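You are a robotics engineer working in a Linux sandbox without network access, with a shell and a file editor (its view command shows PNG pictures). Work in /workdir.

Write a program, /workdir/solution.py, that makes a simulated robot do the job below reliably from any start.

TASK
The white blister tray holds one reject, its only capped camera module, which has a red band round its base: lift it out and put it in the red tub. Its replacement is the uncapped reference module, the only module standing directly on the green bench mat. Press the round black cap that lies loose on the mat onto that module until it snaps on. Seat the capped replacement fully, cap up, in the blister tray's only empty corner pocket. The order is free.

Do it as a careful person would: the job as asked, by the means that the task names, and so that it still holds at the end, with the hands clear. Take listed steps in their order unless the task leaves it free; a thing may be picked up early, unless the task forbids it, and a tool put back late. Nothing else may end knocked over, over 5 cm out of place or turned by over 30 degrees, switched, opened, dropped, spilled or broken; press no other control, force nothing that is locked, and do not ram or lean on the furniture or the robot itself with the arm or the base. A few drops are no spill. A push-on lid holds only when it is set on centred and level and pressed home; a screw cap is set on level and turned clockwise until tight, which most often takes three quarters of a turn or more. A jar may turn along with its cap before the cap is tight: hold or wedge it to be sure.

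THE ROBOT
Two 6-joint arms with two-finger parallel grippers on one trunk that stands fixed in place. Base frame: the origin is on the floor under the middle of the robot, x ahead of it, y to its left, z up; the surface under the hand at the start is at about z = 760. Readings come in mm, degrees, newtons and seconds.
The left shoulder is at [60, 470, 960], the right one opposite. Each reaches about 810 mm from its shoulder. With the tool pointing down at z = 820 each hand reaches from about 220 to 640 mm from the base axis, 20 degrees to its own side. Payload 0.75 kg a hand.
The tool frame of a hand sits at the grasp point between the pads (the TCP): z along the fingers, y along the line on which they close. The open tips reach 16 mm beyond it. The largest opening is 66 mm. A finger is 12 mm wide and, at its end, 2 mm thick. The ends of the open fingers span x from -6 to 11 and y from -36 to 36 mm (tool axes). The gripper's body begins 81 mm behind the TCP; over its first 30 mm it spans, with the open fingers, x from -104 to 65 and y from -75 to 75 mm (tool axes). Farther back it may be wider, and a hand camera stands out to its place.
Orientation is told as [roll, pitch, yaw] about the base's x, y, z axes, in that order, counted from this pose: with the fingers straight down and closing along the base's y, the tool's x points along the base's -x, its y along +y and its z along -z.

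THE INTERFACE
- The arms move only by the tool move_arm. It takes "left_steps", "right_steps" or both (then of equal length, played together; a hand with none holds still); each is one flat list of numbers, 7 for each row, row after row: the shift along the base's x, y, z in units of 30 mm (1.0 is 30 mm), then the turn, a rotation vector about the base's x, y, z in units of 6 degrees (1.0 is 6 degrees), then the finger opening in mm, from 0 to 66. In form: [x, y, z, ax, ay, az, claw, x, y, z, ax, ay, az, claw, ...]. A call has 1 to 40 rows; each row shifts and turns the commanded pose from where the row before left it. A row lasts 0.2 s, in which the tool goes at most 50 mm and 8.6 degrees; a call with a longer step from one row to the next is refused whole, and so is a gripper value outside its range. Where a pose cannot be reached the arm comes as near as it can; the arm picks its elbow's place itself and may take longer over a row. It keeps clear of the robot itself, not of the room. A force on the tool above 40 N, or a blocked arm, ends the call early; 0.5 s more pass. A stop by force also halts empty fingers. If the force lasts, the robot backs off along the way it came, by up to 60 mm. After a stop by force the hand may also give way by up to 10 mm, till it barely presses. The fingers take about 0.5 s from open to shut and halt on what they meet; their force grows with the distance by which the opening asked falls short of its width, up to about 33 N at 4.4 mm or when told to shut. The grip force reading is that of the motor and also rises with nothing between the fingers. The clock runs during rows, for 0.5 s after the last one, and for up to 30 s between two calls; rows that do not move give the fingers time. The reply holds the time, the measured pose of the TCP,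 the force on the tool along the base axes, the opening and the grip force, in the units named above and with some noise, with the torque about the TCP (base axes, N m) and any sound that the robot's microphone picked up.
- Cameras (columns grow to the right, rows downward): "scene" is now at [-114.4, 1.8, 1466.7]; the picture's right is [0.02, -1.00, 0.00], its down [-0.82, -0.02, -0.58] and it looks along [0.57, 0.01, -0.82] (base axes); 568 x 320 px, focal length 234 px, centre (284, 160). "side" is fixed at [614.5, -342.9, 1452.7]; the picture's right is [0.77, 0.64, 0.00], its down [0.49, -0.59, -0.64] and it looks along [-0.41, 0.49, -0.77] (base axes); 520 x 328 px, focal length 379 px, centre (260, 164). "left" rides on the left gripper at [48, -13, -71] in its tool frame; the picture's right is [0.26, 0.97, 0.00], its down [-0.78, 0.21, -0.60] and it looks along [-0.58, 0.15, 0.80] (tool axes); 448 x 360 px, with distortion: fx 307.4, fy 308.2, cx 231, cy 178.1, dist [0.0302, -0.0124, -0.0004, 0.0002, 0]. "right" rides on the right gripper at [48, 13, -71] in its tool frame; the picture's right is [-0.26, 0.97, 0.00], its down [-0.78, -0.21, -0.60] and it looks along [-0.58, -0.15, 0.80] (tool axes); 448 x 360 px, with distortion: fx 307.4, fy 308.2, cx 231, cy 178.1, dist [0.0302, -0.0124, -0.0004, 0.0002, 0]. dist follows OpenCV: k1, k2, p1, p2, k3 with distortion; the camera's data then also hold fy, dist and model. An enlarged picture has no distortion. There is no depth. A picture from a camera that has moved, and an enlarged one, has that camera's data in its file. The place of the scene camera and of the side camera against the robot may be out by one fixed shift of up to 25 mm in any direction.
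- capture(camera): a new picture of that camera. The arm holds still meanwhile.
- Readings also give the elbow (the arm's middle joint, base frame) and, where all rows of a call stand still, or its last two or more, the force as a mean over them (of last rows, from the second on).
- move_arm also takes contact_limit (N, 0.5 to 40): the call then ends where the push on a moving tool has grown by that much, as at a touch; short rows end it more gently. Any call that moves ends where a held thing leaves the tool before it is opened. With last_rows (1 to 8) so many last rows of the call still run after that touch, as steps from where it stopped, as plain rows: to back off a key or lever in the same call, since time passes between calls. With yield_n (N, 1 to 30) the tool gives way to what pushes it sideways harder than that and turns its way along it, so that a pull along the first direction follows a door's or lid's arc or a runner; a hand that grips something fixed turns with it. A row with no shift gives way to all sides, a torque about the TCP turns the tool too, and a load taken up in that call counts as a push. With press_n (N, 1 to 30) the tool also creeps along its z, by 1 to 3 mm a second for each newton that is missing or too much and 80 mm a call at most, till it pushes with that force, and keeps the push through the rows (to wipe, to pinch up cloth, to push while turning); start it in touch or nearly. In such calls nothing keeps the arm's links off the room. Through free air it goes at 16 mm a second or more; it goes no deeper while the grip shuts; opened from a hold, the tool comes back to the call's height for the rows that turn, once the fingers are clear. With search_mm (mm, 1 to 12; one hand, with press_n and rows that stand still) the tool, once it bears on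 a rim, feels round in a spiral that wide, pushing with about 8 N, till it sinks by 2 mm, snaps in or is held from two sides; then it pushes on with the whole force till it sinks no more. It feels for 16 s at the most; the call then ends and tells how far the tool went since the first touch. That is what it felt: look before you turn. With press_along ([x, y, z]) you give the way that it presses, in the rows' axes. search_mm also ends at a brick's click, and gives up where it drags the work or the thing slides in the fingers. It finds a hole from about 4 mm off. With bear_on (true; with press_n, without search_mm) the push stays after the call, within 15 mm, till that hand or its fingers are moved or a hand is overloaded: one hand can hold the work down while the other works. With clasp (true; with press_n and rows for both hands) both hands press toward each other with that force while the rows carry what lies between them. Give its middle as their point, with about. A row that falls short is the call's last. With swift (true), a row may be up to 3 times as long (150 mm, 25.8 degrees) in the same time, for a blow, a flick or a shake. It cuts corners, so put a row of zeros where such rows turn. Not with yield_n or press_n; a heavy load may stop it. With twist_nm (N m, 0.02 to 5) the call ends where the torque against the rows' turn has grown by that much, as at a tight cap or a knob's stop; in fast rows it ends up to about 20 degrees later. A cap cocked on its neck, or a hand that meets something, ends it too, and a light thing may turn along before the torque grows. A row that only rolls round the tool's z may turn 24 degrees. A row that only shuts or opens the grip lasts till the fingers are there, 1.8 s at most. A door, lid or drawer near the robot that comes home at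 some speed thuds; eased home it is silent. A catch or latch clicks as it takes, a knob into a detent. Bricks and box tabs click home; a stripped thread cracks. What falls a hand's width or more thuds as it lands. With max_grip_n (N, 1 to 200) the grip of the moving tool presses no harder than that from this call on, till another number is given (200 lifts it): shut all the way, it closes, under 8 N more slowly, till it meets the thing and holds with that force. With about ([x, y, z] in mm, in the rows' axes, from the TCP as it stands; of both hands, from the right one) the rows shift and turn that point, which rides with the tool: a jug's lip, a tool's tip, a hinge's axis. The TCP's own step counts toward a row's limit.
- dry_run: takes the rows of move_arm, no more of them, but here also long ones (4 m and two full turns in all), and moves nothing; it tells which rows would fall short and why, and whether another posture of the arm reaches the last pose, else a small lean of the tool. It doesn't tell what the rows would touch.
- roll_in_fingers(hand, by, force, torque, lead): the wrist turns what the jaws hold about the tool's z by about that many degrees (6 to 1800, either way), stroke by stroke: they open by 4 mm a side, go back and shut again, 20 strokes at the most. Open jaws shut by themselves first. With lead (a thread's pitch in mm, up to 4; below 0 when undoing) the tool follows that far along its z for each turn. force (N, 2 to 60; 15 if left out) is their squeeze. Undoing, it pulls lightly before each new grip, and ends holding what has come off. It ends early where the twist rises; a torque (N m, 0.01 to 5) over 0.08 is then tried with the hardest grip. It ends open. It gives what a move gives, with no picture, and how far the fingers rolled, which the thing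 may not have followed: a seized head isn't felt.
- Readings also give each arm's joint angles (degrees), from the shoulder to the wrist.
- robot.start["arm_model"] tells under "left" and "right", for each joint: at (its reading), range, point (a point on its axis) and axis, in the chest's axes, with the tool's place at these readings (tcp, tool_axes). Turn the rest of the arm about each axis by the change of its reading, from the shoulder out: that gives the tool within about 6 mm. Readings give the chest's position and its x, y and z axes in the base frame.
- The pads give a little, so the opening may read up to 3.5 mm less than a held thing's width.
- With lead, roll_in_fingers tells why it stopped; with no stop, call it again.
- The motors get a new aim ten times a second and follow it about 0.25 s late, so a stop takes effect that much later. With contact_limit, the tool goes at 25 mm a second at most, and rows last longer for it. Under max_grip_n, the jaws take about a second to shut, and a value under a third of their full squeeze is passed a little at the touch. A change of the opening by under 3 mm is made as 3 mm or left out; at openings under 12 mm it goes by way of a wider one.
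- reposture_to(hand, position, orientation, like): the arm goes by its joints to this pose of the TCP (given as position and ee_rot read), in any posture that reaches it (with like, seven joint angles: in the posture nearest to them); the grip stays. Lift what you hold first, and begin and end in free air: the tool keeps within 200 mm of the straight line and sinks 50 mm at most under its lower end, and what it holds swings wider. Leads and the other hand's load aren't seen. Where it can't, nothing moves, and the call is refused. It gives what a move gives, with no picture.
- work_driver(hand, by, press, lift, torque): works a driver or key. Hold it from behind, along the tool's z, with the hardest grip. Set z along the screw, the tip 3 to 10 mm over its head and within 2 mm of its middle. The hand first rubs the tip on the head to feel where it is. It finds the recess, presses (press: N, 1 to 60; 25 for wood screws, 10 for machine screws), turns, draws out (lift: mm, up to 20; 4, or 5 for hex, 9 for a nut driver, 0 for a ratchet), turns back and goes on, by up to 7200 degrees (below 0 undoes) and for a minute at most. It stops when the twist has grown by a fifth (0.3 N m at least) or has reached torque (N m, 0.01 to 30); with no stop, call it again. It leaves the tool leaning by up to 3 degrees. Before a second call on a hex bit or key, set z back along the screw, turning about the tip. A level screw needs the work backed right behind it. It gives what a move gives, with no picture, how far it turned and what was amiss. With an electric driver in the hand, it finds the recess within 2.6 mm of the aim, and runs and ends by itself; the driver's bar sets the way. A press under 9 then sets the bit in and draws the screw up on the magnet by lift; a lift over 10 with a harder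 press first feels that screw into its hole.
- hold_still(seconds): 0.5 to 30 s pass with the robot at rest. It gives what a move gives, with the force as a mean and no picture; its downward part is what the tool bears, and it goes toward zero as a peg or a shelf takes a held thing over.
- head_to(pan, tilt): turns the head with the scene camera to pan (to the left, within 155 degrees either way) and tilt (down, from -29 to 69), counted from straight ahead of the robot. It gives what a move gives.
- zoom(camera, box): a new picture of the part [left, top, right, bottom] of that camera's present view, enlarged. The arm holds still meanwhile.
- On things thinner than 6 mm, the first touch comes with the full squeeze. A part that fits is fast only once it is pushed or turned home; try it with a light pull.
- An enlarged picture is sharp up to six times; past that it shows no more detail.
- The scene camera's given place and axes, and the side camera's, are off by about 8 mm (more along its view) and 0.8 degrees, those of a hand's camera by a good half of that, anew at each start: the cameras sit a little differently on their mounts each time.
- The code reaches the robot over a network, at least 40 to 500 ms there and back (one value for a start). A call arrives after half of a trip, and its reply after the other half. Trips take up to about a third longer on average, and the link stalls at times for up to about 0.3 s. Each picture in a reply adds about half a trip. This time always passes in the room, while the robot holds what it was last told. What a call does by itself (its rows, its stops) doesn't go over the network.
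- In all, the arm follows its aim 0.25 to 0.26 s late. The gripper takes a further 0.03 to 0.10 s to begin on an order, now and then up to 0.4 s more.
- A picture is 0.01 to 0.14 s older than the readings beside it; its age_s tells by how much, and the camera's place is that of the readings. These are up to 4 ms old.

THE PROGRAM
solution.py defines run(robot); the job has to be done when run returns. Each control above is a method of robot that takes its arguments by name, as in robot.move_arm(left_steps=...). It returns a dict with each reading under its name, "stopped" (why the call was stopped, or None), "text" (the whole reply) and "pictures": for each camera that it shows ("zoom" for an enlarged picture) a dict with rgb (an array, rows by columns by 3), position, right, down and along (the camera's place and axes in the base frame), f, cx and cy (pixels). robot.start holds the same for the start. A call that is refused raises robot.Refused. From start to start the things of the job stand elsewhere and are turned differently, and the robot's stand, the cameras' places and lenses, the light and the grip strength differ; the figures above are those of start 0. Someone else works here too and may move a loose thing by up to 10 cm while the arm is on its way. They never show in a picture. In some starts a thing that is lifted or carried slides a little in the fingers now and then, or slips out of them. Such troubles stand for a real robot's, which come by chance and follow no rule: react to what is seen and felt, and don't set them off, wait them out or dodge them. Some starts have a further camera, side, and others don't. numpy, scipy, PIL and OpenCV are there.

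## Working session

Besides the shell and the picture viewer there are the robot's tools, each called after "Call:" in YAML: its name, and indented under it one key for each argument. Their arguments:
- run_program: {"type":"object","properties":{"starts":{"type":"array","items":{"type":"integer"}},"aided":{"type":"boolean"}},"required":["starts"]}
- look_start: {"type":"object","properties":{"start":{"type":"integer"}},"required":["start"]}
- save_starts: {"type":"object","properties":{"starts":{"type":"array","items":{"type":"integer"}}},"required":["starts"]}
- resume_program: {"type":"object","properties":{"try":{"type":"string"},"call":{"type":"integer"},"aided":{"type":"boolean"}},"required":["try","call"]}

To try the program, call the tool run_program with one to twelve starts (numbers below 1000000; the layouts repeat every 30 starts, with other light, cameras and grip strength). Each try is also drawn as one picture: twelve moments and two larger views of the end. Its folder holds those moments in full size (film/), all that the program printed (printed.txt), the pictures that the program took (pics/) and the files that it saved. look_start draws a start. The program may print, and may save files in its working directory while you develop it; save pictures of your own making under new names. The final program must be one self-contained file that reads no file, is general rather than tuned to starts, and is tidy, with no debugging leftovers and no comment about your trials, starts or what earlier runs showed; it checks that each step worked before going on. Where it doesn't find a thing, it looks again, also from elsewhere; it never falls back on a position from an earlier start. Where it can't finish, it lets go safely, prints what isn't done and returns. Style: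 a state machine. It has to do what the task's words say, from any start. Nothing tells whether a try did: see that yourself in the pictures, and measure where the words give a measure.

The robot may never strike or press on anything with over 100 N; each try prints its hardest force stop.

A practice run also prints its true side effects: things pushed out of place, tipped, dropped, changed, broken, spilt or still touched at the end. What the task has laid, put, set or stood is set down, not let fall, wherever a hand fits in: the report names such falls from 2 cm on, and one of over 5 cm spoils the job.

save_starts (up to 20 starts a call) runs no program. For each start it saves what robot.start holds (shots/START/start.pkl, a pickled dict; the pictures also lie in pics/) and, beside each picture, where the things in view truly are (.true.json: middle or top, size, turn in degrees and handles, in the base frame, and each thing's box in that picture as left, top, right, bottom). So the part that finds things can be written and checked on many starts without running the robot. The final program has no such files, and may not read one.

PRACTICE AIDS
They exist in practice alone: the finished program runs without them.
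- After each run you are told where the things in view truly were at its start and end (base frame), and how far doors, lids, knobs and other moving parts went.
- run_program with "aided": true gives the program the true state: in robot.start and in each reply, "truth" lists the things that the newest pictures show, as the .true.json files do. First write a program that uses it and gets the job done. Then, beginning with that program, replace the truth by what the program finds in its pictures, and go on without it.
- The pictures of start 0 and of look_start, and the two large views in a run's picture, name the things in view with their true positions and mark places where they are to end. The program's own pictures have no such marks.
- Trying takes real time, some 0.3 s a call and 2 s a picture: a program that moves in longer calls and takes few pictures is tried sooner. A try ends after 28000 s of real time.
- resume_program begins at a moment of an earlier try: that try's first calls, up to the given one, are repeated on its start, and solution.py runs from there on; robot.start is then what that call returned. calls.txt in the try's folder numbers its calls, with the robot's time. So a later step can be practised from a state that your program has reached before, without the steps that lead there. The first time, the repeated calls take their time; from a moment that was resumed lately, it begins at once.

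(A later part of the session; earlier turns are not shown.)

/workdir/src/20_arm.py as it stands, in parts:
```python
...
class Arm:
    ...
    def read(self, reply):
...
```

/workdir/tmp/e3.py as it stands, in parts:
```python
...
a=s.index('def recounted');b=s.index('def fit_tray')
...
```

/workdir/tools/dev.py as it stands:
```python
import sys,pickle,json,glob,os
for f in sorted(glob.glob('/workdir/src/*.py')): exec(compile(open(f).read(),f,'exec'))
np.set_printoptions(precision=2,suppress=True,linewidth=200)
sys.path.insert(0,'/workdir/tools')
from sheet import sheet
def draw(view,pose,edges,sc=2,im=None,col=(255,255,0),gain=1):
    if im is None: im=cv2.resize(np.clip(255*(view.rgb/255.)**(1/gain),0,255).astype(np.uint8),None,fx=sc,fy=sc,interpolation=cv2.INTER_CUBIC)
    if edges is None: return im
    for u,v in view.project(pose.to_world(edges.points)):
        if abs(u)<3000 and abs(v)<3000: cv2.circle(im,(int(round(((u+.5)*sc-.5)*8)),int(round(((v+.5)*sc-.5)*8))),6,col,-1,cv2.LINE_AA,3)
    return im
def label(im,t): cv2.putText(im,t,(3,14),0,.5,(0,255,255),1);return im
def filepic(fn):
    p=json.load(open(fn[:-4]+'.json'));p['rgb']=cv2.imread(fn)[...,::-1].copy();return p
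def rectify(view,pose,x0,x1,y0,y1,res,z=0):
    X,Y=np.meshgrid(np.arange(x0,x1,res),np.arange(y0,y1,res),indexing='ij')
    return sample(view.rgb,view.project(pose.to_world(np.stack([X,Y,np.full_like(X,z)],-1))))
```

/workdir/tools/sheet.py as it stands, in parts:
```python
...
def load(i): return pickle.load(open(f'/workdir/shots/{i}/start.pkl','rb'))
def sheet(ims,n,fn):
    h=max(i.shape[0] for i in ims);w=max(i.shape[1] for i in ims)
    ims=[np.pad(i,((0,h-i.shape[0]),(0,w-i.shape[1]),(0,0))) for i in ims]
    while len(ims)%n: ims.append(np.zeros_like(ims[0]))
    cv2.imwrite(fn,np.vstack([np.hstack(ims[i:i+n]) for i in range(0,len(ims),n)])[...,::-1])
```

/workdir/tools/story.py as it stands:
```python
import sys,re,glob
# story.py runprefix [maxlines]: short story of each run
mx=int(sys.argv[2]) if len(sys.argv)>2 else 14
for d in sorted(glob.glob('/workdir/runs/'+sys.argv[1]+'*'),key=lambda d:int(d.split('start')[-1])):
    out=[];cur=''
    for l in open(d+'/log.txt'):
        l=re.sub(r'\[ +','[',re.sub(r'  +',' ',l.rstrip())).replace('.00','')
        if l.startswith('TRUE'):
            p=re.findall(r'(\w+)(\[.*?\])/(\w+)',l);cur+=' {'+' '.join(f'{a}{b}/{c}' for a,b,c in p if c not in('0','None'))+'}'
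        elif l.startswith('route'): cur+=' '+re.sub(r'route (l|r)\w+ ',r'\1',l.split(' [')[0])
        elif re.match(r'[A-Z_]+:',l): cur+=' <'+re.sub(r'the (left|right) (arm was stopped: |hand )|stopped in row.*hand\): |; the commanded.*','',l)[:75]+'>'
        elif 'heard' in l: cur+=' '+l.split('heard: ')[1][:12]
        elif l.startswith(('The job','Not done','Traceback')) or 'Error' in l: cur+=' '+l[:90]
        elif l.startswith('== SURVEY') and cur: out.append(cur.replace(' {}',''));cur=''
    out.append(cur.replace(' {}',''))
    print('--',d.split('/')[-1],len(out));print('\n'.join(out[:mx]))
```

Call:
run_program:
  starts: [171,179,172,173,174,175,176,177,178,170]
  aided: true

```text
start 171: the program ran to its end; ended at 166 s after 167 calls; force stops 0; side effects: none; picture: runs/048_start171/film.png
truly, at the start (base frame, mm): red-banded reject module middle [382.0, -153.0, 771.0], turned -90.0 degrees; reject tub middle [339.0, 30.0, 777.0], turned 177.0 degrees; reference module middle [442.0, 65.0, 770.0], turned 75.0 degrees; fourth end pocket top [382.0, -86.0, 761.0], turned 90.0 degrees; round cap middle [382.0, -153.0, 778.0], turned -90.0 degrees; camera module middle [382.0, -220.0, 771.0], turned 90.0 degrees; camera module middle [416.0, -221.0, 771.0], turned 88.0 degrees; camera module middle [381.0, -254.0, 771.0], turned 89.0 degrees; round cap middle [420.0, 130.0, 766.0], turned -90.0 degrees; camera module middle [450.0, -154.0, 771.0], turned 88.0 degrees; camera module middle [449.0, -187.0, 771.0], turned 98.0 degrees; camera module middle [450.0, -120.0, 771.0], turned 90.0 degrees; camera module middle [416.0, -254.0, 771.0], turned 85.0 degrees; camera module middle [450.0, -221.0, 771.0], turned 93.0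 degrees; camera module middle [449.0, -86.0, 771.0], turned 91.0 degrees; camera module middle [483.0, -154.0, 771.0], turned 95.0 degrees
truly, at the end (base frame, mm): red-banded reject module middle [349.0, 30.0, 774.0], turned -89.0 degrees; reject tub middle [339.0, 30.0, 777.0], turned 177.0 degrees; reference module middle [383.0, -86.0, 771.0], turned 58.0 degrees; fourth end pocket top [382.0, -86.0, 761.0], turned 90.0 degrees; camera module middle [382.0, -255.0, 771.0], turned 89.0 degrees; camera module middle [382.0, -220.0, 771.0], turned 90.0 degrees; camera module middle [416.0, -255.0, 771.0], turned 85.0 degrees; camera module middle [416.0, -221.0, 771.0], turned 88.0 degrees; camera module middle [450.0, -255.0, 771.0], turned 97.0 degrees; camera module middle [450.0, -221.0, 771.0], turned 93.0 degrees; camera module middle [484.0, -254.0, 771.0], turned 86.0 degrees; camera module middle [450.0, -187.0, 771.0], turned 98.0 degrees; camera module middle [484.0, -221.0, 771.0], turned 90.0 degrees; camera module middle [517.0, -255.0, 771.0], turned 91.0 degrees; camera module middle [450.0, -154.0, 771.0], turned 88.0 degrees; camera module middle [483.0, -187.0, 771.0], turned 98.0 degrees

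start 179: the program ran to its end; ended at 156 s after 150 calls; force stops 0; side effects: none; picture: runs/048_start179/film.png
truly, at the start (base frame, mm): red-banded reject module middle [432.0, -153.0, 771.0], turned -90.0 degrees; reject tub middle [352.0, 91.0, 777.0], turned -111.0 degrees; reference module middle [520.0, 24.0, 770.0], turned -19.0 degrees; fourth end pocket top [432.0, -86.0, 761.0], turned 90.0 degrees; round cap middle [470.0, 130.0, 766.0], turned -90.0 degrees; round cap middle [432.0, -153.0, 778.0], turned -90.0 degrees; camera module middle [432.0, -220.0, 771.0], turned 90.0 degrees; camera module middle [499.0, -86.0, 771.0], turned 91.0 degrees; camera module middle [500.0, -120.0, 771.0], turned 90.0 degrees; camera module middle [500.0, -154.0, 771.0], turned 88.0 degrees; camera module middle [466.0, -221.0, 771.0], turned 88.0 degrees; camera module middle [431.0, -254.0, 771.0], turned 89.0 degrees; camera module middle [499.0, -187.0, 771.0], turned 98.0 degrees; camera module middle [533.0, -86.0, 771.0], turned 89.0 degrees; camera module middle [534.0, -119.0, 771.0], turned 90.0 degrees; camera module middle [466.0, -254.0, 771.0], turned 85.0 degrees
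truly, at the end (base frame, mm): red-banded reject module middle [354.0, 97.0, 774.0], turned -74.0 degrees; reject tub middle [352.0, 91.0, 777.0], turned -111.0 degrees; reference module middle [435.0, -82.0, 771.0], turned -22.0 degrees; fourth end pocket top [434.0, -83.0, 761.0], turned 89.0 degrees; camera module middle [432.0, -252.0, 771.0], turned 88.0 degrees; camera module middle [432.0, -217.0, 771.0], turned 89.0 degrees; camera module middle [466.0, -252.0, 771.0], turned 85.0 degrees; camera module middle [466.0, -218.0, 771.0], turned 87.0 degrees; camera module middle [500.0, -252.0, 771.0], turned 96.0 degrees; round cap middle [354.0, 97.0, 781.0], turned -74.0 degrees; camera module middle [500.0, -218.0, 771.0], turned 93.0 degrees; camera module middle [534.0, -252.0, 771.0], turned 85.0 degrees; camera module middle [500.0, -184.0, 771.0], turned 98.0 degrees; camera module middle [534.0, -219.0, 771.0], turned 89.0 degrees; camera module middle [501.0, -151.0, 771.0], turned 88.0 degrees; camera module middle [567.0, -253.0, 771.0], turned 90.0 degrees

start 172: the program ran to its end; ended at 284 s after 253 calls; force stops 0; side effects: none; picture: runs/048_start172/film.png
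truly, at the start (base frame, mm): reject tub middle [308.0, 62.0, 777.0], turned 161.0 degrees; reference module middle [453.0, 34.0, 770.0], turned 180.0 degrees; fourth end pocket top [382.0, -136.0, 761.0], turned 90.0 degrees; round cap middle [420.0, 80.0, 766.0], turned -90.0 degrees; camera module middle [416.0, -304.0, 771.0], turned 85.0 degrees; camera module middle [450.0, -305.0, 771.0], turned 97.0 degrees; camera module middle [381.0, -304.0, 771.0], turned 89.0 degrees; camera module middle [483.0, -304.0, 771.0], turned 86.0 degrees; camera module middle [416.0, -271.0, 771.0], turned 88.0 degrees; camera module middle [450.0, -271.0, 771.0], turned 93.0 degrees; camera module middle [382.0, -270.0, 771.0], turned 90.0 degrees; camera module middle [484.0, -271.0, 771.0], turned 90.0 degrees; camera module middle [517.0, -304.0, 771.0], turned 91.0 degrees; camera module middle [449.0, -237.0, 771.0], turned 98.0 degrees; camera module middle [517.0, -271.0, 771.0], turned 95.0 degrees; camera module middle [483.0, -237.0, 771.0], turned 98.0 degrees
truly, at the end (base frame, mm): red-banded reject module middle [304.0, 58.0, 774.0], turned -73.0 degrees; reject tub middle [308.0, 62.0, 777.0], turned 161.0 degrees; reference module middle [385.0, -133.0, 771.0], turned -163.0 degrees; fourth end pocket top [384.0, -134.0, 761.0], turned 90.0 degrees; camera module middle [382.0, -303.0, 771.0], turned 88.0 degrees; camera module middle [382.0, -268.0, 771.0], turned 90.0 degrees; camera module middle [416.0, -303.0, 771.0], turned 85.0 degrees; camera module middle [417.0, -269.0, 771.0], turned 87.0 degrees; camera module middle [450.0, -303.0, 771.0], turned 96.0 degrees; camera module middle [450.0, -269.0, 771.0], turned 93.0 degrees; camera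 module middle [450.0, -235.0, 771.0], turned 98.0 degrees; camera module middle [484.0, -303.0, 771.0], turned 85.0 degrees; camera module middle [484.0, -270.0, 771.0], turned 89.0 degrees; camera module middle [451.0, -202.0, 771.0], turned 88.0 degrees; round cap middle [385.0, -133.0, 778.0], turned -77.0 degrees; camera module middle [484.0, -236.0, 771.0], turned 97.0 degrees

start 173: the program ran to its end; ended at 1899 s after 1224 calls; force stops 0; side effects: none; picture: runs/048_start173/film.png
truly, at the start (base frame, mm): red-banded reject module middle [432.0, -153.0, 771.0], turned -90.0 degrees; reject tub middle [372.0, 29.0, 777.0], turned -136.0 degrees; reference module middle [472.0, 80.0, 770.0], turned -91.0 degrees; fourth end pocket top [432.0, -86.0, 761.0], turned 90.0 degrees; round cap middle [470.0, 130.0, 766.0], turned -90.0 degrees; round cap middle [432.0, -153.0, 778.0], turned -90.0 degrees; camera module middle [432.0, -220.0, 771.0], turned 90.0 degrees; camera module middle [431.0, -254.0, 771.0], turned 89.0 degrees; camera module middle [466.0, -221.0, 771.0], turned 88.0 degrees; camera module middle [500.0, -154.0, 771.0], turned 88.0 degrees; camera module middle [466.0, -254.0, 771.0], turned 85.0 degrees; camera module middle [500.0, -120.0, 771.0], turned 90.0 degrees; camera module middle [499.0, -187.0, 771.0], turned 98.0 degrees; camera module middle [499.0, -86.0, 771.0], turned 91.0 degrees; camera module middle [500.0, -221.0, 771.0], turned 93.0 degrees; camera module middle [500.0, -255.0, 771.0], turned 97.0 degrees
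truly, at the end (base frame, mm): red-banded reject module middle [432.0, -153.0, 771.0], turned -90.0 degrees; reject tub middle [383.0, 104.0, 777.0], turned -135.0 degrees; reference module middle [472.0, 80.0, 770.0], turned -91.0 degrees; fourth end pocket top [432.0, -86.0, 761.0], turned 90.0 degrees; camera module middle [431.0, -254.0, 771.0], turned 89.0 degrees; camera module middle [432.0, -220.0, 771.0], turned 90.0 degrees; camera module middle [466.0, -254.0, 771.0], turned 85.0 degrees; camera module middle [466.0, -221.0, 771.0], turned 88.0 degrees; camera module middle [500.0, -255.0, 771.0], turned 97.0 degrees; round cap middle [432.0, -153.0, 778.0], turned -90.0 degrees; camera module middle [500.0, -221.0, 771.0], turned 93.0 degrees; camera module middle [533.0, -254.0, 771.0], turned 86.0 degrees; camera module middle [499.0, -187.0, 771.0], turned 98.0 degrees; camera module middle [534.0, -221.0, 771.0], turned 90.0 degrees; camera module middle [500.0, -154.0, 771.0], turned 88.0 degrees; camera module middle [567.0, -254.0, 771.0], turned 91.0 degrees

start 174: the program ran to its end; ended at 172 s after 150 calls; force stops 0; side effects: none; picture: runs/048_start174/film.png
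truly, at the start (base frame, mm): red-banded reject module middle [432.0, -153.0, 771.0], turned -90.0 degrees; reject tub middle [375.0, 131.0, 777.0], turned -125.0 degrees; reference module middle [489.0, 64.0, 770.0], turned -122.0 degrees; fourth end pocket top [432.0, -86.0, 761.0], turned 90.0 degrees; round cap middle [432.0, -153.0, 778.0], turned -90.0 degrees; camera module middle [432.0, -220.0, 771.0], turned 90.0 degrees; camera module middle [431.0, -255.0, 771.0], turned 89.0 degrees; camera module middle [466.0, -221.0, 771.0], turned 88.0 degrees; camera module middle [500.0, -120.0, 771.0], turned 90.0 degrees; camera module middle [500.0, -154.0, 771.0], turned 88.0 degrees; camera module middle [499.0, -86.0, 771.0], turned 91.0 degrees; camera module middle [499.0, -187.0, 771.0], turned 98.0 degrees; camera module middle [466.0, -254.0, 771.0], turned 85.0 degrees; round cap middle [470.0, 130.0, 766.0], turned -90.0 degrees; camera module middle [500.0, -221.0, 771.0], turned 93.0 degrees; camera module middle [534.0, -119.0, 771.0], turned 90.0 degrees
truly, at the end (base frame, mm): red-banded reject module middle [374.0, 129.0, 774.0], turned -79.0 degrees; reject tub middle [375.0, 131.0, 777.0], turned -125.0 degrees; reference module middle [434.0, -83.0, 771.0], turned -111.0 degrees; fourth end pocket top [433.0, -84.0, 761.0], turned 90.0 degrees; camera module middle [431.0, -253.0, 771.0], turned 89.0 degrees; camera module middle [432.0, -219.0, 771.0], turned 90.0 degrees; camera module middle [466.0, -253.0, 771.0], turned 85.0 degrees; camera module middle [466.0, -219.0, 771.0], turned 88.0 degrees; round cap middle [374.0, 129.0, 781.0], turned -78.0 degrees; camera module middle [500.0, -253.0, 771.0], turned 96.0 degrees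; camera module middle [500.0, -220.0, 771.0], turned 93.0 degrees; camera module middle [533.0, -253.0, 771.0], turned 86.0 degrees; camera module middle [499.0, -186.0, 771.0], turned 98.0 degrees; camera module middle [534.0, -220.0, 771.0], turned 89.0 degrees; camera module middle [500.0, -152.0, 771.0], turned 88.0 degrees; camera module middle [567.0, -254.0, 771.0], turned 91.0 degrees

start 175: the program ran to its end; ended at 219 s after 179 calls; force stops 0; side effects: none; picture: runs/048_start175/film.png
truly, at the start (base frame, mm): red-banded reject module middle [432.0, -153.0, 771.0], turned -90.0 degrees; reject tub middle [355.0, 129.0, 777.0], turned 97.0 degrees; reference module middle [502.0, 85.0, 770.0], turned 115.0 degrees; fourth end pocket top [432.0, -86.0, 761.0], turned 90.0 degrees; round cap middle [432.0, -153.0, 778.0], turned -90.0 degrees; camera module middle [432.0, -220.0, 771.0], turned 90.0 degrees; camera module middle [431.0, -254.0, 771.0], turned 89.0 degrees; camera module middle [466.0, -221.0, 771.0], turned 88.0 degrees; camera module middle [466.0, -254.0, 771.0], turned 85.0 degrees; camera module middle [499.0, -187.0, 771.0], turned 98.0 degrees; camera module middle [500.0, -221.0, 771.0], turned 93.0 degrees; camera module middle [500.0, -154.0, 771.0], turned 88.0 degrees; camera module middle [500.0, -255.0, 771.0], turned 97.0 degrees; camera module middle [500.0, -120.0, 771.0], turned 90.0 degrees; camera module middle [533.0, -187.0, 771.0], turned 98.0 degrees; camera module middle [499.0, -86.0, 771.0], turned 91.0 degrees
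truly, at the end (base frame, mm): red-banded reject module middle [349.0, 123.0, 774.0], turned -86.0 degrees; reject tub middle [355.0, 129.0, 777.0], turned 97.0 degrees; reference module middle [433.0, -87.0, 771.0], turned 134.0 degrees; fourth end pocket top [432.0, -86.0, 761.0], turned 90.0 degrees; camera module middle [432.0, -255.0, 771.0], turned 89.0 degrees; camera module middle [432.0, -220.0, 771.0], turned 90.0 degrees; camera module middle [466.0, -254.0, 771.0], turned 85.0 degrees; round cap middle [349.0, 123.0, 781.0], turned -86.0 degrees; camera module middle [466.0, -221.0, 771.0], turned 88.0 degrees; camera module middle [500.0, -255.0, 771.0], turned 97.0 degrees; camera module middle [500.0, -221.0, 771.0], turned 93.0 degrees; camera module middle [534.0, -254.0, 771.0], turned 86.0 degrees; camera module middle [500.0, -187.0, 771.0], turned 98.0 degrees; camera module middle [534.0, -221.0, 771.0], turned 90.0 degrees; camera module middle [500.0, -154.0, 771.0], turned 88.0 degrees; round cap middle [433.0, -87.0, 778.0], turned -65.0 degrees

start 176: the program ran to its end; ended at 206 s after 184 calls; force stops 0; side effects: none; picture: runs/048_start176/film.png
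truly, at the start (base frame, mm): red-banded reject module middle [382.0, -153.0, 771.0], turned -90.0 degrees; reject tub middle [299.0, 27.0, 777.0], turned -153.0 degrees; reference module middle [469.0, 104.0, 770.0], turned -36.0 degrees; fourth end pocket top [382.0, -86.0, 761.0], turned 90.0 degrees; round cap middle [420.0, 130.0, 766.0], turned -90.0 degrees; round cap middle [382.0, -153.0, 778.0], turned -90.0 degrees; camera module middle [382.0, -220.0, 771.0], turned 90.0 degrees; camera module middle [416.0, -221.0, 771.0], turned 88.0 degrees; camera module middle [381.0, -255.0, 771.0], turned 89.0 degrees; camera module middle [416.0, -254.0, 771.0], turned 85.0 degrees; camera module middle [449.0, -187.0, 771.0], turned 98.0 degrees; camera module middle [450.0, -221.0, 771.0], turned 93.0 degrees; camera module middle [450.0, -154.0, 771.0], turned 88.0 degrees; camera module middle [450.0, -255.0, 771.0], turned 97.0 degrees; camera module middle [450.0, -120.0, 771.0], turned 90.0 degrees; camera module middle [483.0, -187.0, 771.0], turned 98.0 degrees
truly, at the end (base frame, mm): red-banded reject module middle [297.0, 24.0, 774.0], turned -89.0 degrees; reject tub middle [299.0, 27.0, 777.0], turned -153.0 degrees; reference module middle [384.0, -83.0, 771.0], turned -37.0 degrees; fourth end pocket top [383.0, -85.0, 761.0], turned 90.0 degrees; camera module middle [382.0, -253.0, 771.0], turned 89.0 degrees; camera module middle [382.0, -219.0, 771.0], turned 90.0 degrees; camera module middle [416.0, -253.0, 771.0], turned 85.0 degrees; camera module middle [416.0, -220.0, 771.0], turned 88.0 degrees; camera module middle [450.0, -254.0, 771.0], turned 96.0 degrees; camera module middle [450.0, -220.0, 771.0], turned 93.0 degrees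; camera module middle [484.0, -254.0, 771.0], turned 86.0 degrees; camera module middle [450.0, -186.0, 771.0], turned 98.0 degrees; camera module middle [484.0, -220.0, 771.0], turned 89.0 degrees; camera module middle [517.0, -254.0, 771.0], turned 91.0 degrees; camera module middle [450.0, -153.0, 771.0], turned 88.0 degrees; camera module middle [483.0, -186.0, 771.0], turned 97.0 degrees

start 177: the program ran to its end; ended at 219 s after 177 calls; force stops 0; side effects: none; picture: runs/048_start177/film.png
truly, at the start (base frame, mm): red-banded reject module middle [382.0, -203.0, 771.0], turned -90.0 degrees; reject tub middle [305.0, 75.0, 777.0], turned 150.0 degrees; reference module middle [430.0, -40.0, 770.0], turned 149.0 degrees; fourth end pocket top [382.0, -136.0, 761.0], turned 90.0 degrees; round cap middle [420.0, 80.0, 766.0], turned -90.0 degrees; round cap middle [382.0, -203.0, 778.0], turned -90.0 degrees; camera module middle [382.0, -270.0, 771.0], turned 90.0 degrees; camera module middle [450.0, -170.0, 771.0], turned 90.0 degrees; camera module middle [416.0, -271.0, 771.0], turned 88.0 degrees; camera module middle [450.0, -204.0, 771.0], turned 88.0 degrees; camera module middle [449.0, -136.0, 771.0], turned 91.0 degrees; camera module middle [381.0, -305.0, 771.0], turned 89.0 degrees; camera module middle [449.0, -237.0, 771.0], turned 98.0 degrees; camera module middle [416.0, -304.0, 771.0], turned 85.0 degrees; camera module middle [450.0, -271.0, 771.0], turned 93.0 degrees; camera module middle [484.0, -169.0, 771.0], turned 90.0 degrees
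truly, at the end (base frame, mm): red-banded reject module middle [306.0, 71.0, 774.0], turned -63.0 degrees; reject tub middle [305.0, 75.0, 777.0], turned 150.0 degrees; reference module middle [385.0, -133.0, 771.0], turned 159.0 degrees; fourth end pocket top [384.0, -134.0, 761.0], turned 90.0 degrees; camera module middle [382.0, -303.0, 771.0], turned 88.0 degrees; camera module middle [383.0, -269.0, 771.0], turned 90.0 degrees; camera module middle [417.0, -303.0, 771.0], turned 85.0 degrees; camera module middle [417.0, -269.0, 771.0], turned 87.0 degrees; camera module middle [451.0, -304.0, 771.0], turned 96.0 degrees; camera module middle [451.0, -270.0, 771.0], turned 93.0 degrees; camera module middle [451.0, -236.0, 771.0], turned 98.0 degrees; camera module middle [484.0, -303.0, 771.0], turned 85.0 degrees; camera module middle [485.0, -270.0, 771.0], turned 89.0 degrees; camera module middle [451.0, -203.0, 771.0], turned 88.0 degrees; round cap middle [385.0, -133.0, 778.0], turned -97.0 degrees; camera module middle [484.0, -236.0, 771.0], turned 97.0 degrees

start 178: the program ran to its end; ended at 162 s after 144 calls; force stops 0; side effects: none; picture: runs/048_start178/film.png
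truly, at the start (base frame, mm): red-banded reject module middle [432.0, -153.0, 771.0], turned -90.0 degrees; reject tub middle [329.0, 21.0, 777.0], turned 129.0 degrees; reference module middle [464.0, 16.0, 770.0], turned -59.0 degrees; fourth end pocket top [432.0, -86.0, 761.0], turned 90.0 degrees; round cap middle [470.0, 130.0, 766.0], turned -90.0 degrees; round cap middle [432.0, -153.0, 778.0], turned -90.0 degrees; camera module middle [432.0, -220.0, 771.0], turned 90.0 degrees; camera module middle [431.0, -255.0, 771.0], turned 89.0 degrees; camera module middle [466.0, -221.0, 771.0], turned 88.0 degrees; camera module middle [500.0, -120.0, 771.0], turned 90.0 degrees; camera module middle [500.0, -154.0, 771.0], turned 88.0 degrees; camera module middle [499.0, -86.0, 771.0], turned 91.0 degrees; camera module middle [499.0, -187.0, 771.0], turned 98.0 degrees; camera module middle [466.0, -254.0, 771.0], turned 85.0 degrees; camera module middle [500.0, -221.0, 771.0], turned 93.0 degrees; camera module middle [534.0, -119.0, 771.0], turned 90.0 degrees
truly, at the end (base frame, mm): red-banded reject module middle [345.0, 30.0, 774.0], turned -70.0 degrees; reject tub middle [329.0, 21.0, 777.0], turned 129.0 degrees; reference module middle [435.0, -83.0, 771.0], turned -90.0 degrees; fourth end pocket top [433.0, -84.0, 761.0], turned 90.0 degrees; camera module middle [432.0, -253.0, 771.0], turned 88.0 degrees; camera module middle [432.0, -218.0, 771.0], turned 90.0 degrees; camera module middle [466.0, -253.0, 771.0], turned 85.0 degrees; camera module middle [466.0, -219.0, 771.0], turned 87.0 degrees; camera module middle [500.0, -253.0, 771.0], turned 96.0 degrees; camera module middle [500.0, -219.0, 771.0], turned 93.0 degrees; camera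 module middle [534.0, -253.0, 771.0], turned 85.0 degrees; camera module middle [500.0, -185.0, 771.0], turned 98.0 degrees; camera module middle [534.0, -220.0, 771.0], turned 89.0 degrees; camera module middle [501.0, -152.0, 771.0], turned 88.0 degrees; camera module middle [567.0, -253.0, 771.0], turned 90.0 degrees; round cap middle [435.0, -83.0, 778.0], turned -141.0 degrees

start 170: the program ran to its end; ended at 197 s after 187 calls; force stops 0; side effects: none; picture: runs/048_start170/film.png
truly, at the start (base frame, mm): red-banded reject module middle [382.0, -203.0, 771.0], turned -90.0 degrees; reject tub middle [304.0, 69.0, 777.0], turned 66.0 degrees; reference module middle [487.0, 63.0, 770.0], turned 120.0 degrees; fourth end pocket top [382.0, -136.0, 761.0], turned 90.0 degrees; round cap middle [420.0, 80.0, 766.0], turned -90.0 degrees; round cap middle [382.0, -203.0, 778.0], turned -90.0 degrees; camera module middle [382.0, -270.0, 771.0], turned 90.0 degrees; camera module middle [450.0, -170.0, 771.0], turned 90.0 degrees; camera module middle [449.0, -136.0, 771.0], turned 91.0 degrees; camera module middle [450.0, -204.0, 771.0], turned 88.0 degrees; camera module middle [416.0, -271.0, 771.0], turned 88.0 degrees; camera module middle [449.0, -237.0, 771.0], turned 98.0 degrees; camera module middle [381.0, -305.0, 771.0], turned 89.0 degrees; camera module middle [484.0, -169.0, 771.0], turned 90.0 degrees; camera module middle [483.0, -136.0, 771.0], turned 89.0 degrees; camera module middle [483.0, -204.0, 771.0], turned 95.0 degrees
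truly, at the end (base frame, mm): red-banded reject module middle [306.0, 71.0, 774.0], turned -67.0 degrees; reject tub middle [304.0, 69.0, 777.0], turned 66.0 degrees; reference module middle [384.0, -133.0, 771.0], turned 70.0 degrees; fourth end pocket top [383.0, -134.0, 761.0], turned 90.0 degrees; camera module middle [382.0, -303.0, 771.0], turned 88.0 degrees; camera module middle [382.0, -269.0, 771.0], turned 90.0 degrees; camera module middle [416.0, -303.0, 771.0], turned 85.0 degrees; camera module middle [417.0, -269.0, 771.0], turned 87.0 degrees; camera module middle [450.0, -304.0, 771.0], turned 96.0 degrees; camera module middle [450.0, -270.0, 771.0], turned 93.0 degrees; camera module middle [450.0, -236.0, 771.0], turned 98.0 degrees; camera module middle [484.0, -303.0, 771.0], turned 86.0 degrees; camera module middle [484.0, -270.0, 771.0], turned 89.0 degrees; camera module middle [450.0, -203.0, 771.0], turned 88.0 degrees; round cap middle [384.0, -133.0, 778.0], turned -134.0 degrees; camera module middle [484.0, -236.0, 771.0], turned 97.0 degrees
```

```bash
cd /workdir; python3 tools/story.py 048 7 | cut -c1-260; grep -v "adv \|snk \|lower \|rise " runs/048_start173/log.txt | sed -n 1,110p | cut -c1-200
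```

```text
-- 048_start170 5
 l0.3 PRESS_CAP snap
 l2.8 SEAT <SEAT: the tray is no longer where it was>
 r0.0 SEAT
 r0.9 DISCARD
 The job is done.
-- 048_start171 4
 l0.3 PRESS_CAP snap
 l1.4 SEAT
 r1.5 DISCARD
 The job is done.
-- 048_start172 7
 l0.1 PRESS_CAP snap pop <PRESS_CAP: the cap was not heard to snap on>
 l0.1 PRESS_CAP snap
 r1.0 SEAT <PICK_UP: the held thing left the tool>
 r0.8 SEAT
 r1.4 DISCARD <PICK_UP: the held thing left the tool>
 r1.4 DISCARD
 The job is done.
-- 048_start173 29
 l0.1 PRESS_CAP <PRESS_CAP: does not see the uncapped module>
 l1.9 PRESS_CAP <PRESS_CAP: does not see the uncapped module>
 l2.1 PRESS_CAP <PRESS_CAP: does not see the uncapped module>
 l2.0 PRESS_CAP <PRESS_CAP: does not see the uncapped module>
 l2.1 PRESS_CAP <PRESS_CAP: does not see the uncapped module>
 l1.9 PRESS_CAP <PRESS_CAP: does not see the uncapped module>
 l2.1 PRESS_CAP <PRESS_CAP: does not see the uncapped module>
-- 048_start174 4
 l3.6 PRESS_CAP snap
 r2.3 SEAT
 r4.4 DISCARD
 The job is done.
-- 048_start175 5
 l0.2 PRESS_CAP snap
 l2.2 SEAT
 r0.0 SET_ASIDE
 l0.9 DISCARD
 The job is done.
-- 048_start176 5
 l0.0 PRESS_CAP snap
 l0.2 SET_ASIDE
 r0.1 SEAT
 r0.9 DISCARD
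 The job is done.
-- 048_start177 5
 l4.5 PRESS_CAP <PRESS_CAP: the held thing left the tool>
 r0.0 PRESS_CAP r0.0 PRESS_CAP snap
 r0.4 SEAT
 r1.2 DISCARD
 The job is done.
-- 048_start178 4
 l1.2 PRESS_CAP snap
 r0.4 SEAT
 r1.5 DISCARD
 The job is done.
-- 048_start179 4
 l1.8 PRESS_CAP snap
 r2.8 SEAT
 r2.1 DISCARD
 The job is done.
left fingers 1.0 [-5.11 -0.77  0.10]
right fingers 0.98 [ 0.74 -3.56  5.95]
== SURVEY t=0
  tub [ 372.24   25.72  759.99] 0.94 [0.14, 0.83, 0.45]
  identify loose cap [(array([ 468.00,   77.00]), 0.44), (array([ 466.50,  126.50]), 0.79)]
  identify uncapped module [(array([ 468.00,   77.00]), 0.58)]
survey [ 548.38 -172.77  771.00] [ 372.24   25.72  759.99] uncapped module[ 470   76] loose cap[ 468  126]
  greys [0.5, 0.17, 0.15]
  seated? (0, 3) 0.77 [-1.86  0.17 23.05]
route left 0.1 PRESS_CAP [(533, 0, 16), (569, 0, 16)] 0
TRUE rou[ 470  130  766]/0 ref[ 472   80  770]/0 red[ 432 -153  771]/0 rej[ 372   29  777]/0
== PICK_UP t=7
  cand loose cap [ 470.59  127.81  768.00] [ 468.14  129.33  764.22] [ 0.03 -0.00  1.00] 1.0
  take [-11.71  10.46  42.82] [ 0.02 -0.00  1.00] (3, 1.0)
  take [-5.15  7.57 31.29] [ 0.02 -0.00  1.00] (3, 1.0)
  take [-5.04  4.54 20.82] [ 0.02 -0.00  1.00] (3, 0.99)
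  take [-1.66  1.18 11.46] [ 0.02 -0.00  1.00] (3, 0.98)
  take [ 2.45 -2.02  2.36] [ 0.02 -0.00  1.00] (3, 0.99)
  take [ 3.74 -1.40  1.33] [ 0.02 -0.00  1.00] (3, 0.99)
  band 0.0 grip [ 6.88 -0.48 16.08] 3 23.8
== PRESS_CAP t=40
  cand uncapped module [ 473.97   77.33  771.92] [ 479.55   75.50  753.21] [ 0.03  0.01  1.00] 0.39
PRESS_CAP: the left hand does not see the uncapped module
== RECOVER t=48
== SURVEY t=70
  tub [ 382.71  100.99  759.99] 0.92 [0.13, 0.85, 0.43]
  identify loose cap [(array([ 523.50,  113.00]), 0.8), (array([ 475.50,   77.00]), 0.43)]
  identify uncapped module [(array([ 475.50,   77.00]), 0.65)]
  darkened [ 0.00  0.00  0.00  0.00]
survey [ 548.32 -172.74  771.00] [ 382.71  100.99  759.99] loose cap[ 525  113] uncapped module[ 470   76]
route left 1.9 PRESS_CAP [(587, 0, 20), (569, 15, 20)] 0
TRUE rou[ 527  116  766]/0 ref[ 472   80  770]/0 red[ 432 -153  771]/0 rej[ 383  104  777]/0
== PICK_UP t=74
  cand loose cap [ 524.37  117.31  771.92] [ 525.54  116.33  764.22] [ 0.02 -0.00  1.00] 1.0
  take [-8.07  9.08 48.35] [ 0.02 -0.00  1.00] (3, 0.99)
  take [-3.10  5.82 31.68] [ 0.02 -0.00  1.00] (3, 0.99)
  take [-3.19  5.17 21.98] [ 0.02 -0.00  1.00] (3, 0.99)
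  take [-1.13  1.82 11.27] [ 0.02 -0.00  1.00] (3, 0.99)
  take [-0.87  0.46 -0.99] [ 0.02 -0.00  1.00] (3, 0.97)
  band 0.0 grip [ 4.59 -0.03 15.42] 3 23.8
== PRESS_CAP t=106
  cand uncapped module [ 577.35   63.00  771.97] [ 596.88   49.61  757.94] [ 0.02  0.01  1.00] 0.11
  cand uncapped module [ 476.85   79.50  771.97] [ 474.03   80.38  762.80] [ 0.03 -0.00  1.00] 0.55
  cand uncapped module [ 581.85  162.00  771.97] [ 597.37  163.67  759.79] [ 0.03 -0.00  1.00] 0.13
PRESS_CAP: the left hand does not see the uncapped module
== RECOVER t=115
== SURVEY t=138
  tub [ 382.65  100.94  759.99] 0.92 [0.11, 0.86, 0.37]
  identify loose cap [(array([ 463.50,   11.00]), 0.73), (array([ 475.50,   77.00]), 0.42)]
  identify uncapped module [(array([ 475.50,   77.00]), 0.65)]
  darkened [ 0.00  0.00  0.00  0.00]
survey [ 548.33 -172.74  771.00] [ 382.65  100.94  759.99] loose cap[ 464   10] uncapped module[ 470   76]
route left 2.1 PRESS_CAP [(612, 0, 20), (569, 15, 20)] 0
TRUE rou[ 467   13  766]/0 ref[ 472   80  770]/0 red[ 432 -153  771]/0 rej[ 383  104  777]/0
== PICK_UP t=142
  cand loose cap [ 464.22   14.68  771.97] [ 465.31   13.42  764.21] [ 0.02 -0.01  1.00] 1.0
  take [-7.33  9.09 46.56] [ 0.02 -0.00  1.00] (3, 1.0)
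  take [-3.17  7.10 31.02] [ 0.02 -0.00  1.00] (3, 0.98)
  take [-2.37  3.80 22.72] [ 0.02 -0.00  1.00] (3, 0.97)
  take [-3.14  2.44 11.10] [ 0.02 -0.00  1.00] (3, 0.96)
  take [ 2.28 -0.33 -0.13] [ 0.02 -0.00  1.00] (3, 0.94)
  band 0.0 grip [ 7.78 -0.17 16.29] 0 23.6
== PRESS_CAP t=177
  cand uncapped module [ 583.07  172.71  771.93] [ 591.53  167.24  762.96] [ 0.03  0.02  1.00] 0.13
  cand uncapped module [ 578.57   63.21  771.93] [ 596.98   51.27  758.09] [ 0.03  0.02  1.00] 0.14
  cand uncapped module [ 476.57   79.71  771.93] [ 483.19   76.28  751.21] [-0.07  0.04  1.00] 0.54
  cand uncapped module [488.57 -62.79 771.93] [478.82 -50.93 782.73] [ 0.01  0.01  1.00] 0.63
PRESS_CAP: the left hand does not see the uncapped module
== RECOVER t=187
== SURVEY t=209
  tub [ 382.72  101.03  759.99] 0.92 [0.11, 0.85, 0.35]
  identify loose cap [(array([ 505.50,  135.50]), 0.75), (array([ 475.50,   77.00]), 0.42)]
  identify uncapped module [(array([ 475.50,   77.00]), 0.69)]
  darkened [ 0.00  0.00  0.00  0.00]
survey [ 548.33 -172.74  771.00] [ 382.72  101.03  759.99] loose cap[ 505  134] uncapped module[ 470   76]
route left 2.0 PRESS_CAP [(558, 0, 20), (569, 15, 20)] 0
TRUE rou[ 508  138  766]/0 ref[ 472   80  770]/0 red[ 432 -153  771]/0 rej[ 383  104  777]/0
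== PICK_UP t=213
  cand loose cap [ 505.65  138.16  771.93] [ 506.80  137.93  764.54] [ 0.02 -0.00  1.00] 1.0
  take [-9.60  9.62 47.12] [ 0.02 -0.00  1.00] (3, 0.99)
  take [-3.78  6.19 30.53] [ 0.02 -0.00  1.00] (3, 0.99)
  take [-2.93  4.90 22.13] [ 0.02 -0.00  1.00] (3, 0.99)
  take [-1.63  2.03 11.15] [ 0.02 -0.00  1.00] (3, 0.99)
  take [-0.69  1.46  0.07] [ 0.02 -0.00  1.00] (3, 0.98)
  band 0.0 grip [ 5.23 -0.03 16.24] 2 23.6
== PRESS_CAP t=245
  cand uncapped module [ 576.90   61.53  772.28] [ 584.96   50.13  763.64] [ 0.02  0.00  1.00] 0.13
  cand uncapped module [ 474.90   79.53  772.28] [ 474.23   80.20  762.77] [ 0.02 -0.00  1.00] 0.56
  cand uncapped module [489.90 -61.47 772.28] [480.03 -52.59 780.62] [ 0.01 -0.02  1.00] 0.58
PRESS_CAP: the left hand does not see the uncapped module
== RECOVER t=254
== SURVEY t=277
  tub [ 382.72  101.03  759.99] 0.92 [0.1, 0.85, 0.36]
  identify loose cap [(array([ 463.50,    9.50]), 0.78), (array([ 475.50,   77.00]), 0.43)]
  identify uncapped module [(array([ 475.50,   77.00]), 0.69)]
  darkened [ 0.00  0.00  0.00  0.00]
survey [ 548.32 -172.74  771.00] [ 382.72  101.03  759.99] loose cap[ 465    9] uncapped module[ 470   76]
route left 2.1 PRESS_CAP [(614, 0, 20), (569, 15, 20)] 0
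TRUE rou[ 468   13  766]/0 ref[ 472   80  770]/0 red[ 432 -153  771]/0 rej[ 383  104  777]/0
== PICK_UP t=281
  cand loose cap [ 464.94   14.17  772.28] [ 466.48   13.50  764.43] [ 0.02 -0.01  1.00] 1.0
  take [-3.82 10.69 44.50] [ 0.02 -0.00  1.00] (3, 1.0)
  take [-3.73  6.44 31.83] [ 0.02 -0.00  1.00] (3, 0.98)
  take [-2.95  4.20 22.27] [ 0.02 -0.00  1.00] (3, 0.98)
  take [-1.68  1.99 12.12] [ 0.02 -0.00  1.00] (3, 0.96)
  take [-0.59 -0.04 -0.04] [ 0.02 -0.00  1.00] (3, 0.95)
  band 0.0 grip [ 5.14 -0.46 14.79] 4 23.8
== PRESS_CAP t=316
  cand uncapped module [ 577.06   59.32  772.14] [ 596.28   47.07  757.87] [ 0.03  0.01  1.00] 0.13
  cand uncapped module [ 476.56   80.32  772.14] [ 487.92   74.52  743.38] [ 0.03 -0.02  1.00] 0.39
```

View /workdir/runs/048_start173/film.png

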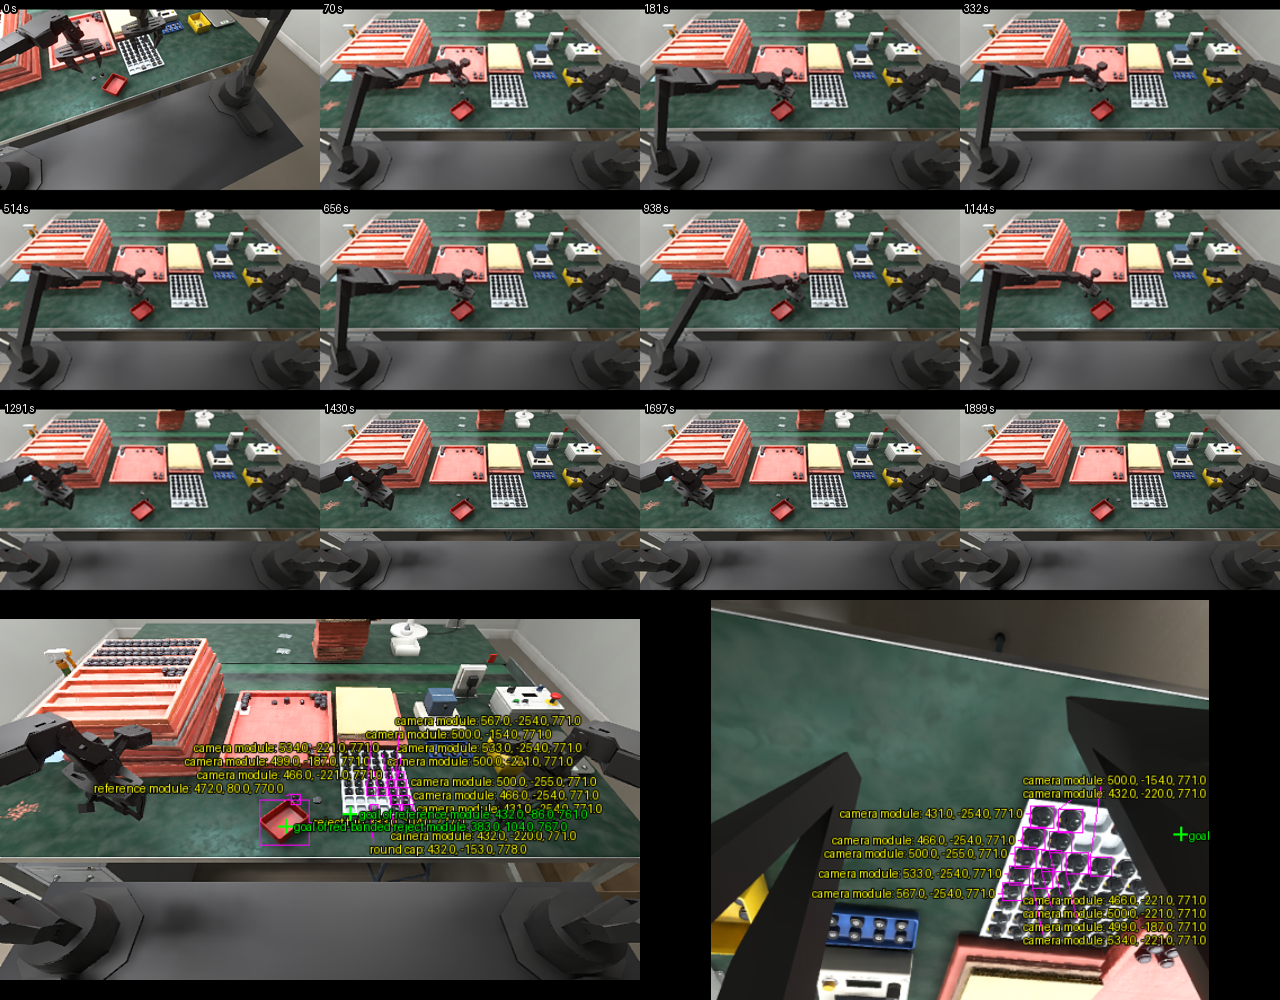

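```bash
cd /workdir; cat > tmp/v3.py <<'E'
exec(open('/workdir/tools/dev.py').read())
_,T,log=pickle.load(open(f'runs/{sys.argv[1]}/data.pkl','rb'))
sel=[e for e in log if e['tag'].startswith(sys.argv[2])][int(sys.argv[3]):int(sys.argv[4])]
ims=[]
for e in sel:
    p=e['pic'];im=np.clip(255*(p['rgb']/255.)**0.75,0,255).astype(np.uint8)
    im=cv2.resize(im,(400,int(400*im.shape[0]/im.shape[1])),interpolation=cv2.INTER_AREA)[:322]
    ims.append(label(np.pad(im,((0,322-im.shape[0]),(0,0),(0,0))),f"{e['n']} {e['tag']}"))
sheet(ims,4,'tmp/a.png')
E
python3 tmp/v3.py 048_start173 PRESS_CAP 0 12; sed -n 42,192p src/40_models.py
```

```text
def cap_edges(eye):
    """The rings on a cap's top, from the middle of its lower rim."""
    ring = Edges.ring
    return Edges.join([
        ring(7.16, CAP_HEIGHT, BRIGHTER).arc(eye, most=0), ring(6.14, 11.15, DARKER).arc(eye, 0.3),
        ring(9.84, 11.05, DARKER).arc(eye, 0.3), ring(9.84, 11.05, ANY).arc(eye, most=0.3),
        ring(10.67, 7.93, BRIGHTER).arc(eye, 0.1),
        ring(CAP_RADIUS, 7.43, DARKER).arc(eye, 0.3), ring(CAP_RADIUS, 7.43, ANY).arc(eye, -0.2, 0.3)])


def mouth_edges(eye):
    """The rim of a cap that lies open side up."""
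    ring = Edges.ring
    return Edges.join([
        ring(11.8, 0, DARKER).arc(eye, 0.1), ring(11.8, 0, ANY).arc(eye, most=0.1),
        ring(10.55, 0, BRIGHTER).arc(eye, most=0.2), ring(10.55, 0, ANY).arc(eye, 0.2)])


def module_edges(eye):
    """The light band round the reference module's base, with its bright upper rim."""
    ring = Edges.ring
    return Edges.join([ring(12.6, 1.54, DARKER).arc(eye, 0.2), ring(12.33, 8.84, BRIGHTER, 96),
                       ring(12.65, 8.84, DARKER, 96).arc(eye, most=0.25)]).seen_from(eye, MODULE_SOLIDS)


def seated_cap_edges(eye):
    return cap_edges(eye - UP * CAP_SEAT).raised(CAP_SEAT)


def band_edges(eye):
    """What shows of the light band under a cap."""
    return module_edges(eye).arc(eye, 0.3)


def replacement_edges(eye):
    return Edges.join([seated_cap_edges(eye), band_edges(eye)])


class Shape:
    """A turned part, with its origin in the middle of its foot."""

    def __init__(self, name, outline, rings, banded, standing, upturned=None):
        self.name, self.outline = name, np.array(outline)
        self.standing, self.upturned = standing, upturned   # give the edges that show best in these poses
        self.height = outline[-1][1]
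        self.middle = UP * self.height / 2
        self.hull = np.concatenate([Edges.ring(radius, z, ANY, 16).points for radius, z in outline])
        parts = [Edges.ring(radius, z, ANY, 48) for radius, z in rings]
        for z, way in BAND_RIMS if banded else ():
            rim = Edges.ring(MODULE_RADIUS, z, ANY, 64)
            parts.append(Edges(rim.points, rim.along, way, DARKER))
        self.rings = Edges.join(parts)

    def tumbled(self, eye):
        """Its rings and the outline of its walls, as far as they show from any side."""
        parts, bearing, distance = [self.rings], math.atan2(eye[1], eye[0]), math.hypot(eye[0], eye[1])
        for (radius, low), (above, high) in zip(self.outline, self.outline[1:]):
            for side in (-1, 1) if radius == above and distance > 3 * radius else ():
                out = turn(UP * (bearing + side * math.acos(radius / distance)))[:, 0]
                start, end = (out * radius + UP * z for z in (low + 0.4, high - 0.4))
                parts.append(Edges.line(start, end, out, ANY, 1.0))
        edges = Edges.join(parts)
        sight = edges.points[:, None] + unit(eye - edges.points)[:, None] * np.arange(0.7, 24, 1.2)[:, None]
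        solid = np.interp(sight[..., 2], self.outline[:, 1], self.outline[:, 0], 0, 0)
        return edges[~(np.hypot(sight[..., 0], sight[..., 1]) < solid - 0.2).any(1)]

    def edges_for(self, pose):
        if abs(pose.up[2]) < 0.82:
            return self.tumbled
        return self.standing if pose.up[2] > 0 else self.upturned or self.tumbled

    def underside(self, pose):
        """The point below its middle that is level with its lowest point."""
        return at_height(pose.to_world(self.middle), pose.to_world(self.hull)[:, 2].min())


def on_module(profile):
    return [(radius, z + CAP_SEAT) for radius, z in profile]


BAND_RIMS = [(1.5, -UP), (8.87, UP)]    # their heights, and the ways that lead off the band

# Outlines and sharp rings, as pairs of radius and height
CAP_OUTLINE = [(CAP_RADIUS, 0.0), (CAP_RADIUS, 7.43), (10.67, 7.93), (10.67, 10.3), (9.84, 11.05)]
CAP_RINGS = [(11.8, 0.0), (10.6, 0.0), (CAP_RADIUS, 7.43), (10.8, 8.0), (9.84, 11.05), (7.16, CAP_HEIGHT)]
BASE_OUTLINE = [(11.85, 0.7), (MODULE_RADIUS, 1.5), (MODULE_RADIUS, 8.87), (11.6, 8.9), (11.6, 11.5)]
BARREL_OUTLINE = [(10.0, 11.6), (10.0, MODULE_HEIGHT)]
MODULE_RINGS = [BASE_OUTLINE[0], BASE_OUTLINE[-1], BARREL_OUTLINE[-1]]
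CAPPED_FORM = (BASE_OUTLINE + on_module(CAP_OUTLINE), BASE_OUTLINE[:1] + on_module(CAP_RINGS), True)

CAP = Shape("loose cap", CAP_OUTLINE, CAP_RINGS, False, cap_edges, mouth_edges)
MODULE = Shape("uncapped module", BASE_OUTLINE + BARREL_OUTLINE, MODULE_RINGS, True, module_edges)
CAPPED = Shape("capped module", *CAPPED_FORM, seated_cap_edges)
REPLACEMENT = Shape("capped replacement", *CAPPED_FORM, replacement_edges)


def stands(pose):
    return angle_between(pose.up, UP) < 15


def seen_by(view, edges):
    """The model that fit_edges takes, for edges that depend on the eye's place."""
    return lambda pose: edges(pose.to_local(view.position))


def tub_edges(eye):
    """The tub's outline: the foot of the walls that face the eye, and the rim of the others."""
    parts = []
    for axis, side in itertools.product((0, 1), (-1, 1)):
        out, along = side * np.eye(3)[[axis, 1 - axis]]
        middle = out * TUB_SIZE[axis] / 2 + UP * (0 if eye @ out > TUB_SIZE[axis] / 2 else TUB_HEIGHT)
        half = along * (TUB_SIZE[1 - axis] / 2 - 10)
        parts.append(Edges.line(middle - half, middle + half, out, GREENER, 1.5))
    return Edges.join(parts)


def pocket_centre(row, column):
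    return np.array([(row - (ROWS - 1) / 2) * PITCH, (column - (COLUMNS - 1) / 2) * PITCH, 0.0])


def tray_edges():
    """The tray's outline and the rims of its pockets, from the middle of its top."""
    x, y, _ = pocket_centre(ROWS - 1, COLUMNS - 1) + TRAY_BORDER
    outline, rims = [], []
    for side in (-1, 1):
        outline += [Edges.line((side * x, 5 - y, 0), (side * x, y - 5, 0), (side, 0, 0), DARKER, 2),
                    Edges.line((5 - x, side * y, 0), (x - 5, side * y, 0), (0, side, 0), DARKER, 2)]
        for row, column in np.ndindex(ROWS, COLUMNS):
            for out, along in np.eye(3)[[[0, 1], [1, 0]]]:
                middle = pocket_centre(row, column) + side * POCKET_RIM * out
                rims.append(Edges.line(middle - 6 * along, middle + 6 * along, side * out, BRIGHTER, 2.9))
    return Edges.join(outline), Edges.join(outline + rims)


TRAY_OUTLINE, TRAY_EDGES = tray_edges()
TRAY_GRID = level_grid(*(np.arange(-side / 2, side / 2, 1.5) for side in TRAY_SIZE), 0.0)


def fit_part(view, edges, guess, across, along, tilt_sd, tilts=(0,), step=0.45):
    """Pose and share of found edges of a cap or module within `across` and `along` mm of a guess.
    The search starts from each pair of the tilts, in degrees."""
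    model, scale = seen_by(view, edges), view.f / view.depth(guess.origin)
    shifts = shifts_in_view(view, guess.origin, across, along, step, 5.5 * step)
    middle, starts = UP * np.median(model(guess).points[:, 2]), []
    for tilt in itertools.product(tilts, tilts, [0]):
        axes = guess.axes @ turn(np.radians(tilt))
        pose = Pose(guess.to_world(middle) - axes @ middle, axes)
        scores = search_edges(view, model(pose)[::2], pose, shifts, max(0.8, round(0.45 * step * scale, 1)), 4.0)
        starts.append((scores.max(), pose.moved(shifts[scores.argmax()])))
    start = max(starts, key=lambda found: found[0])[1]
```

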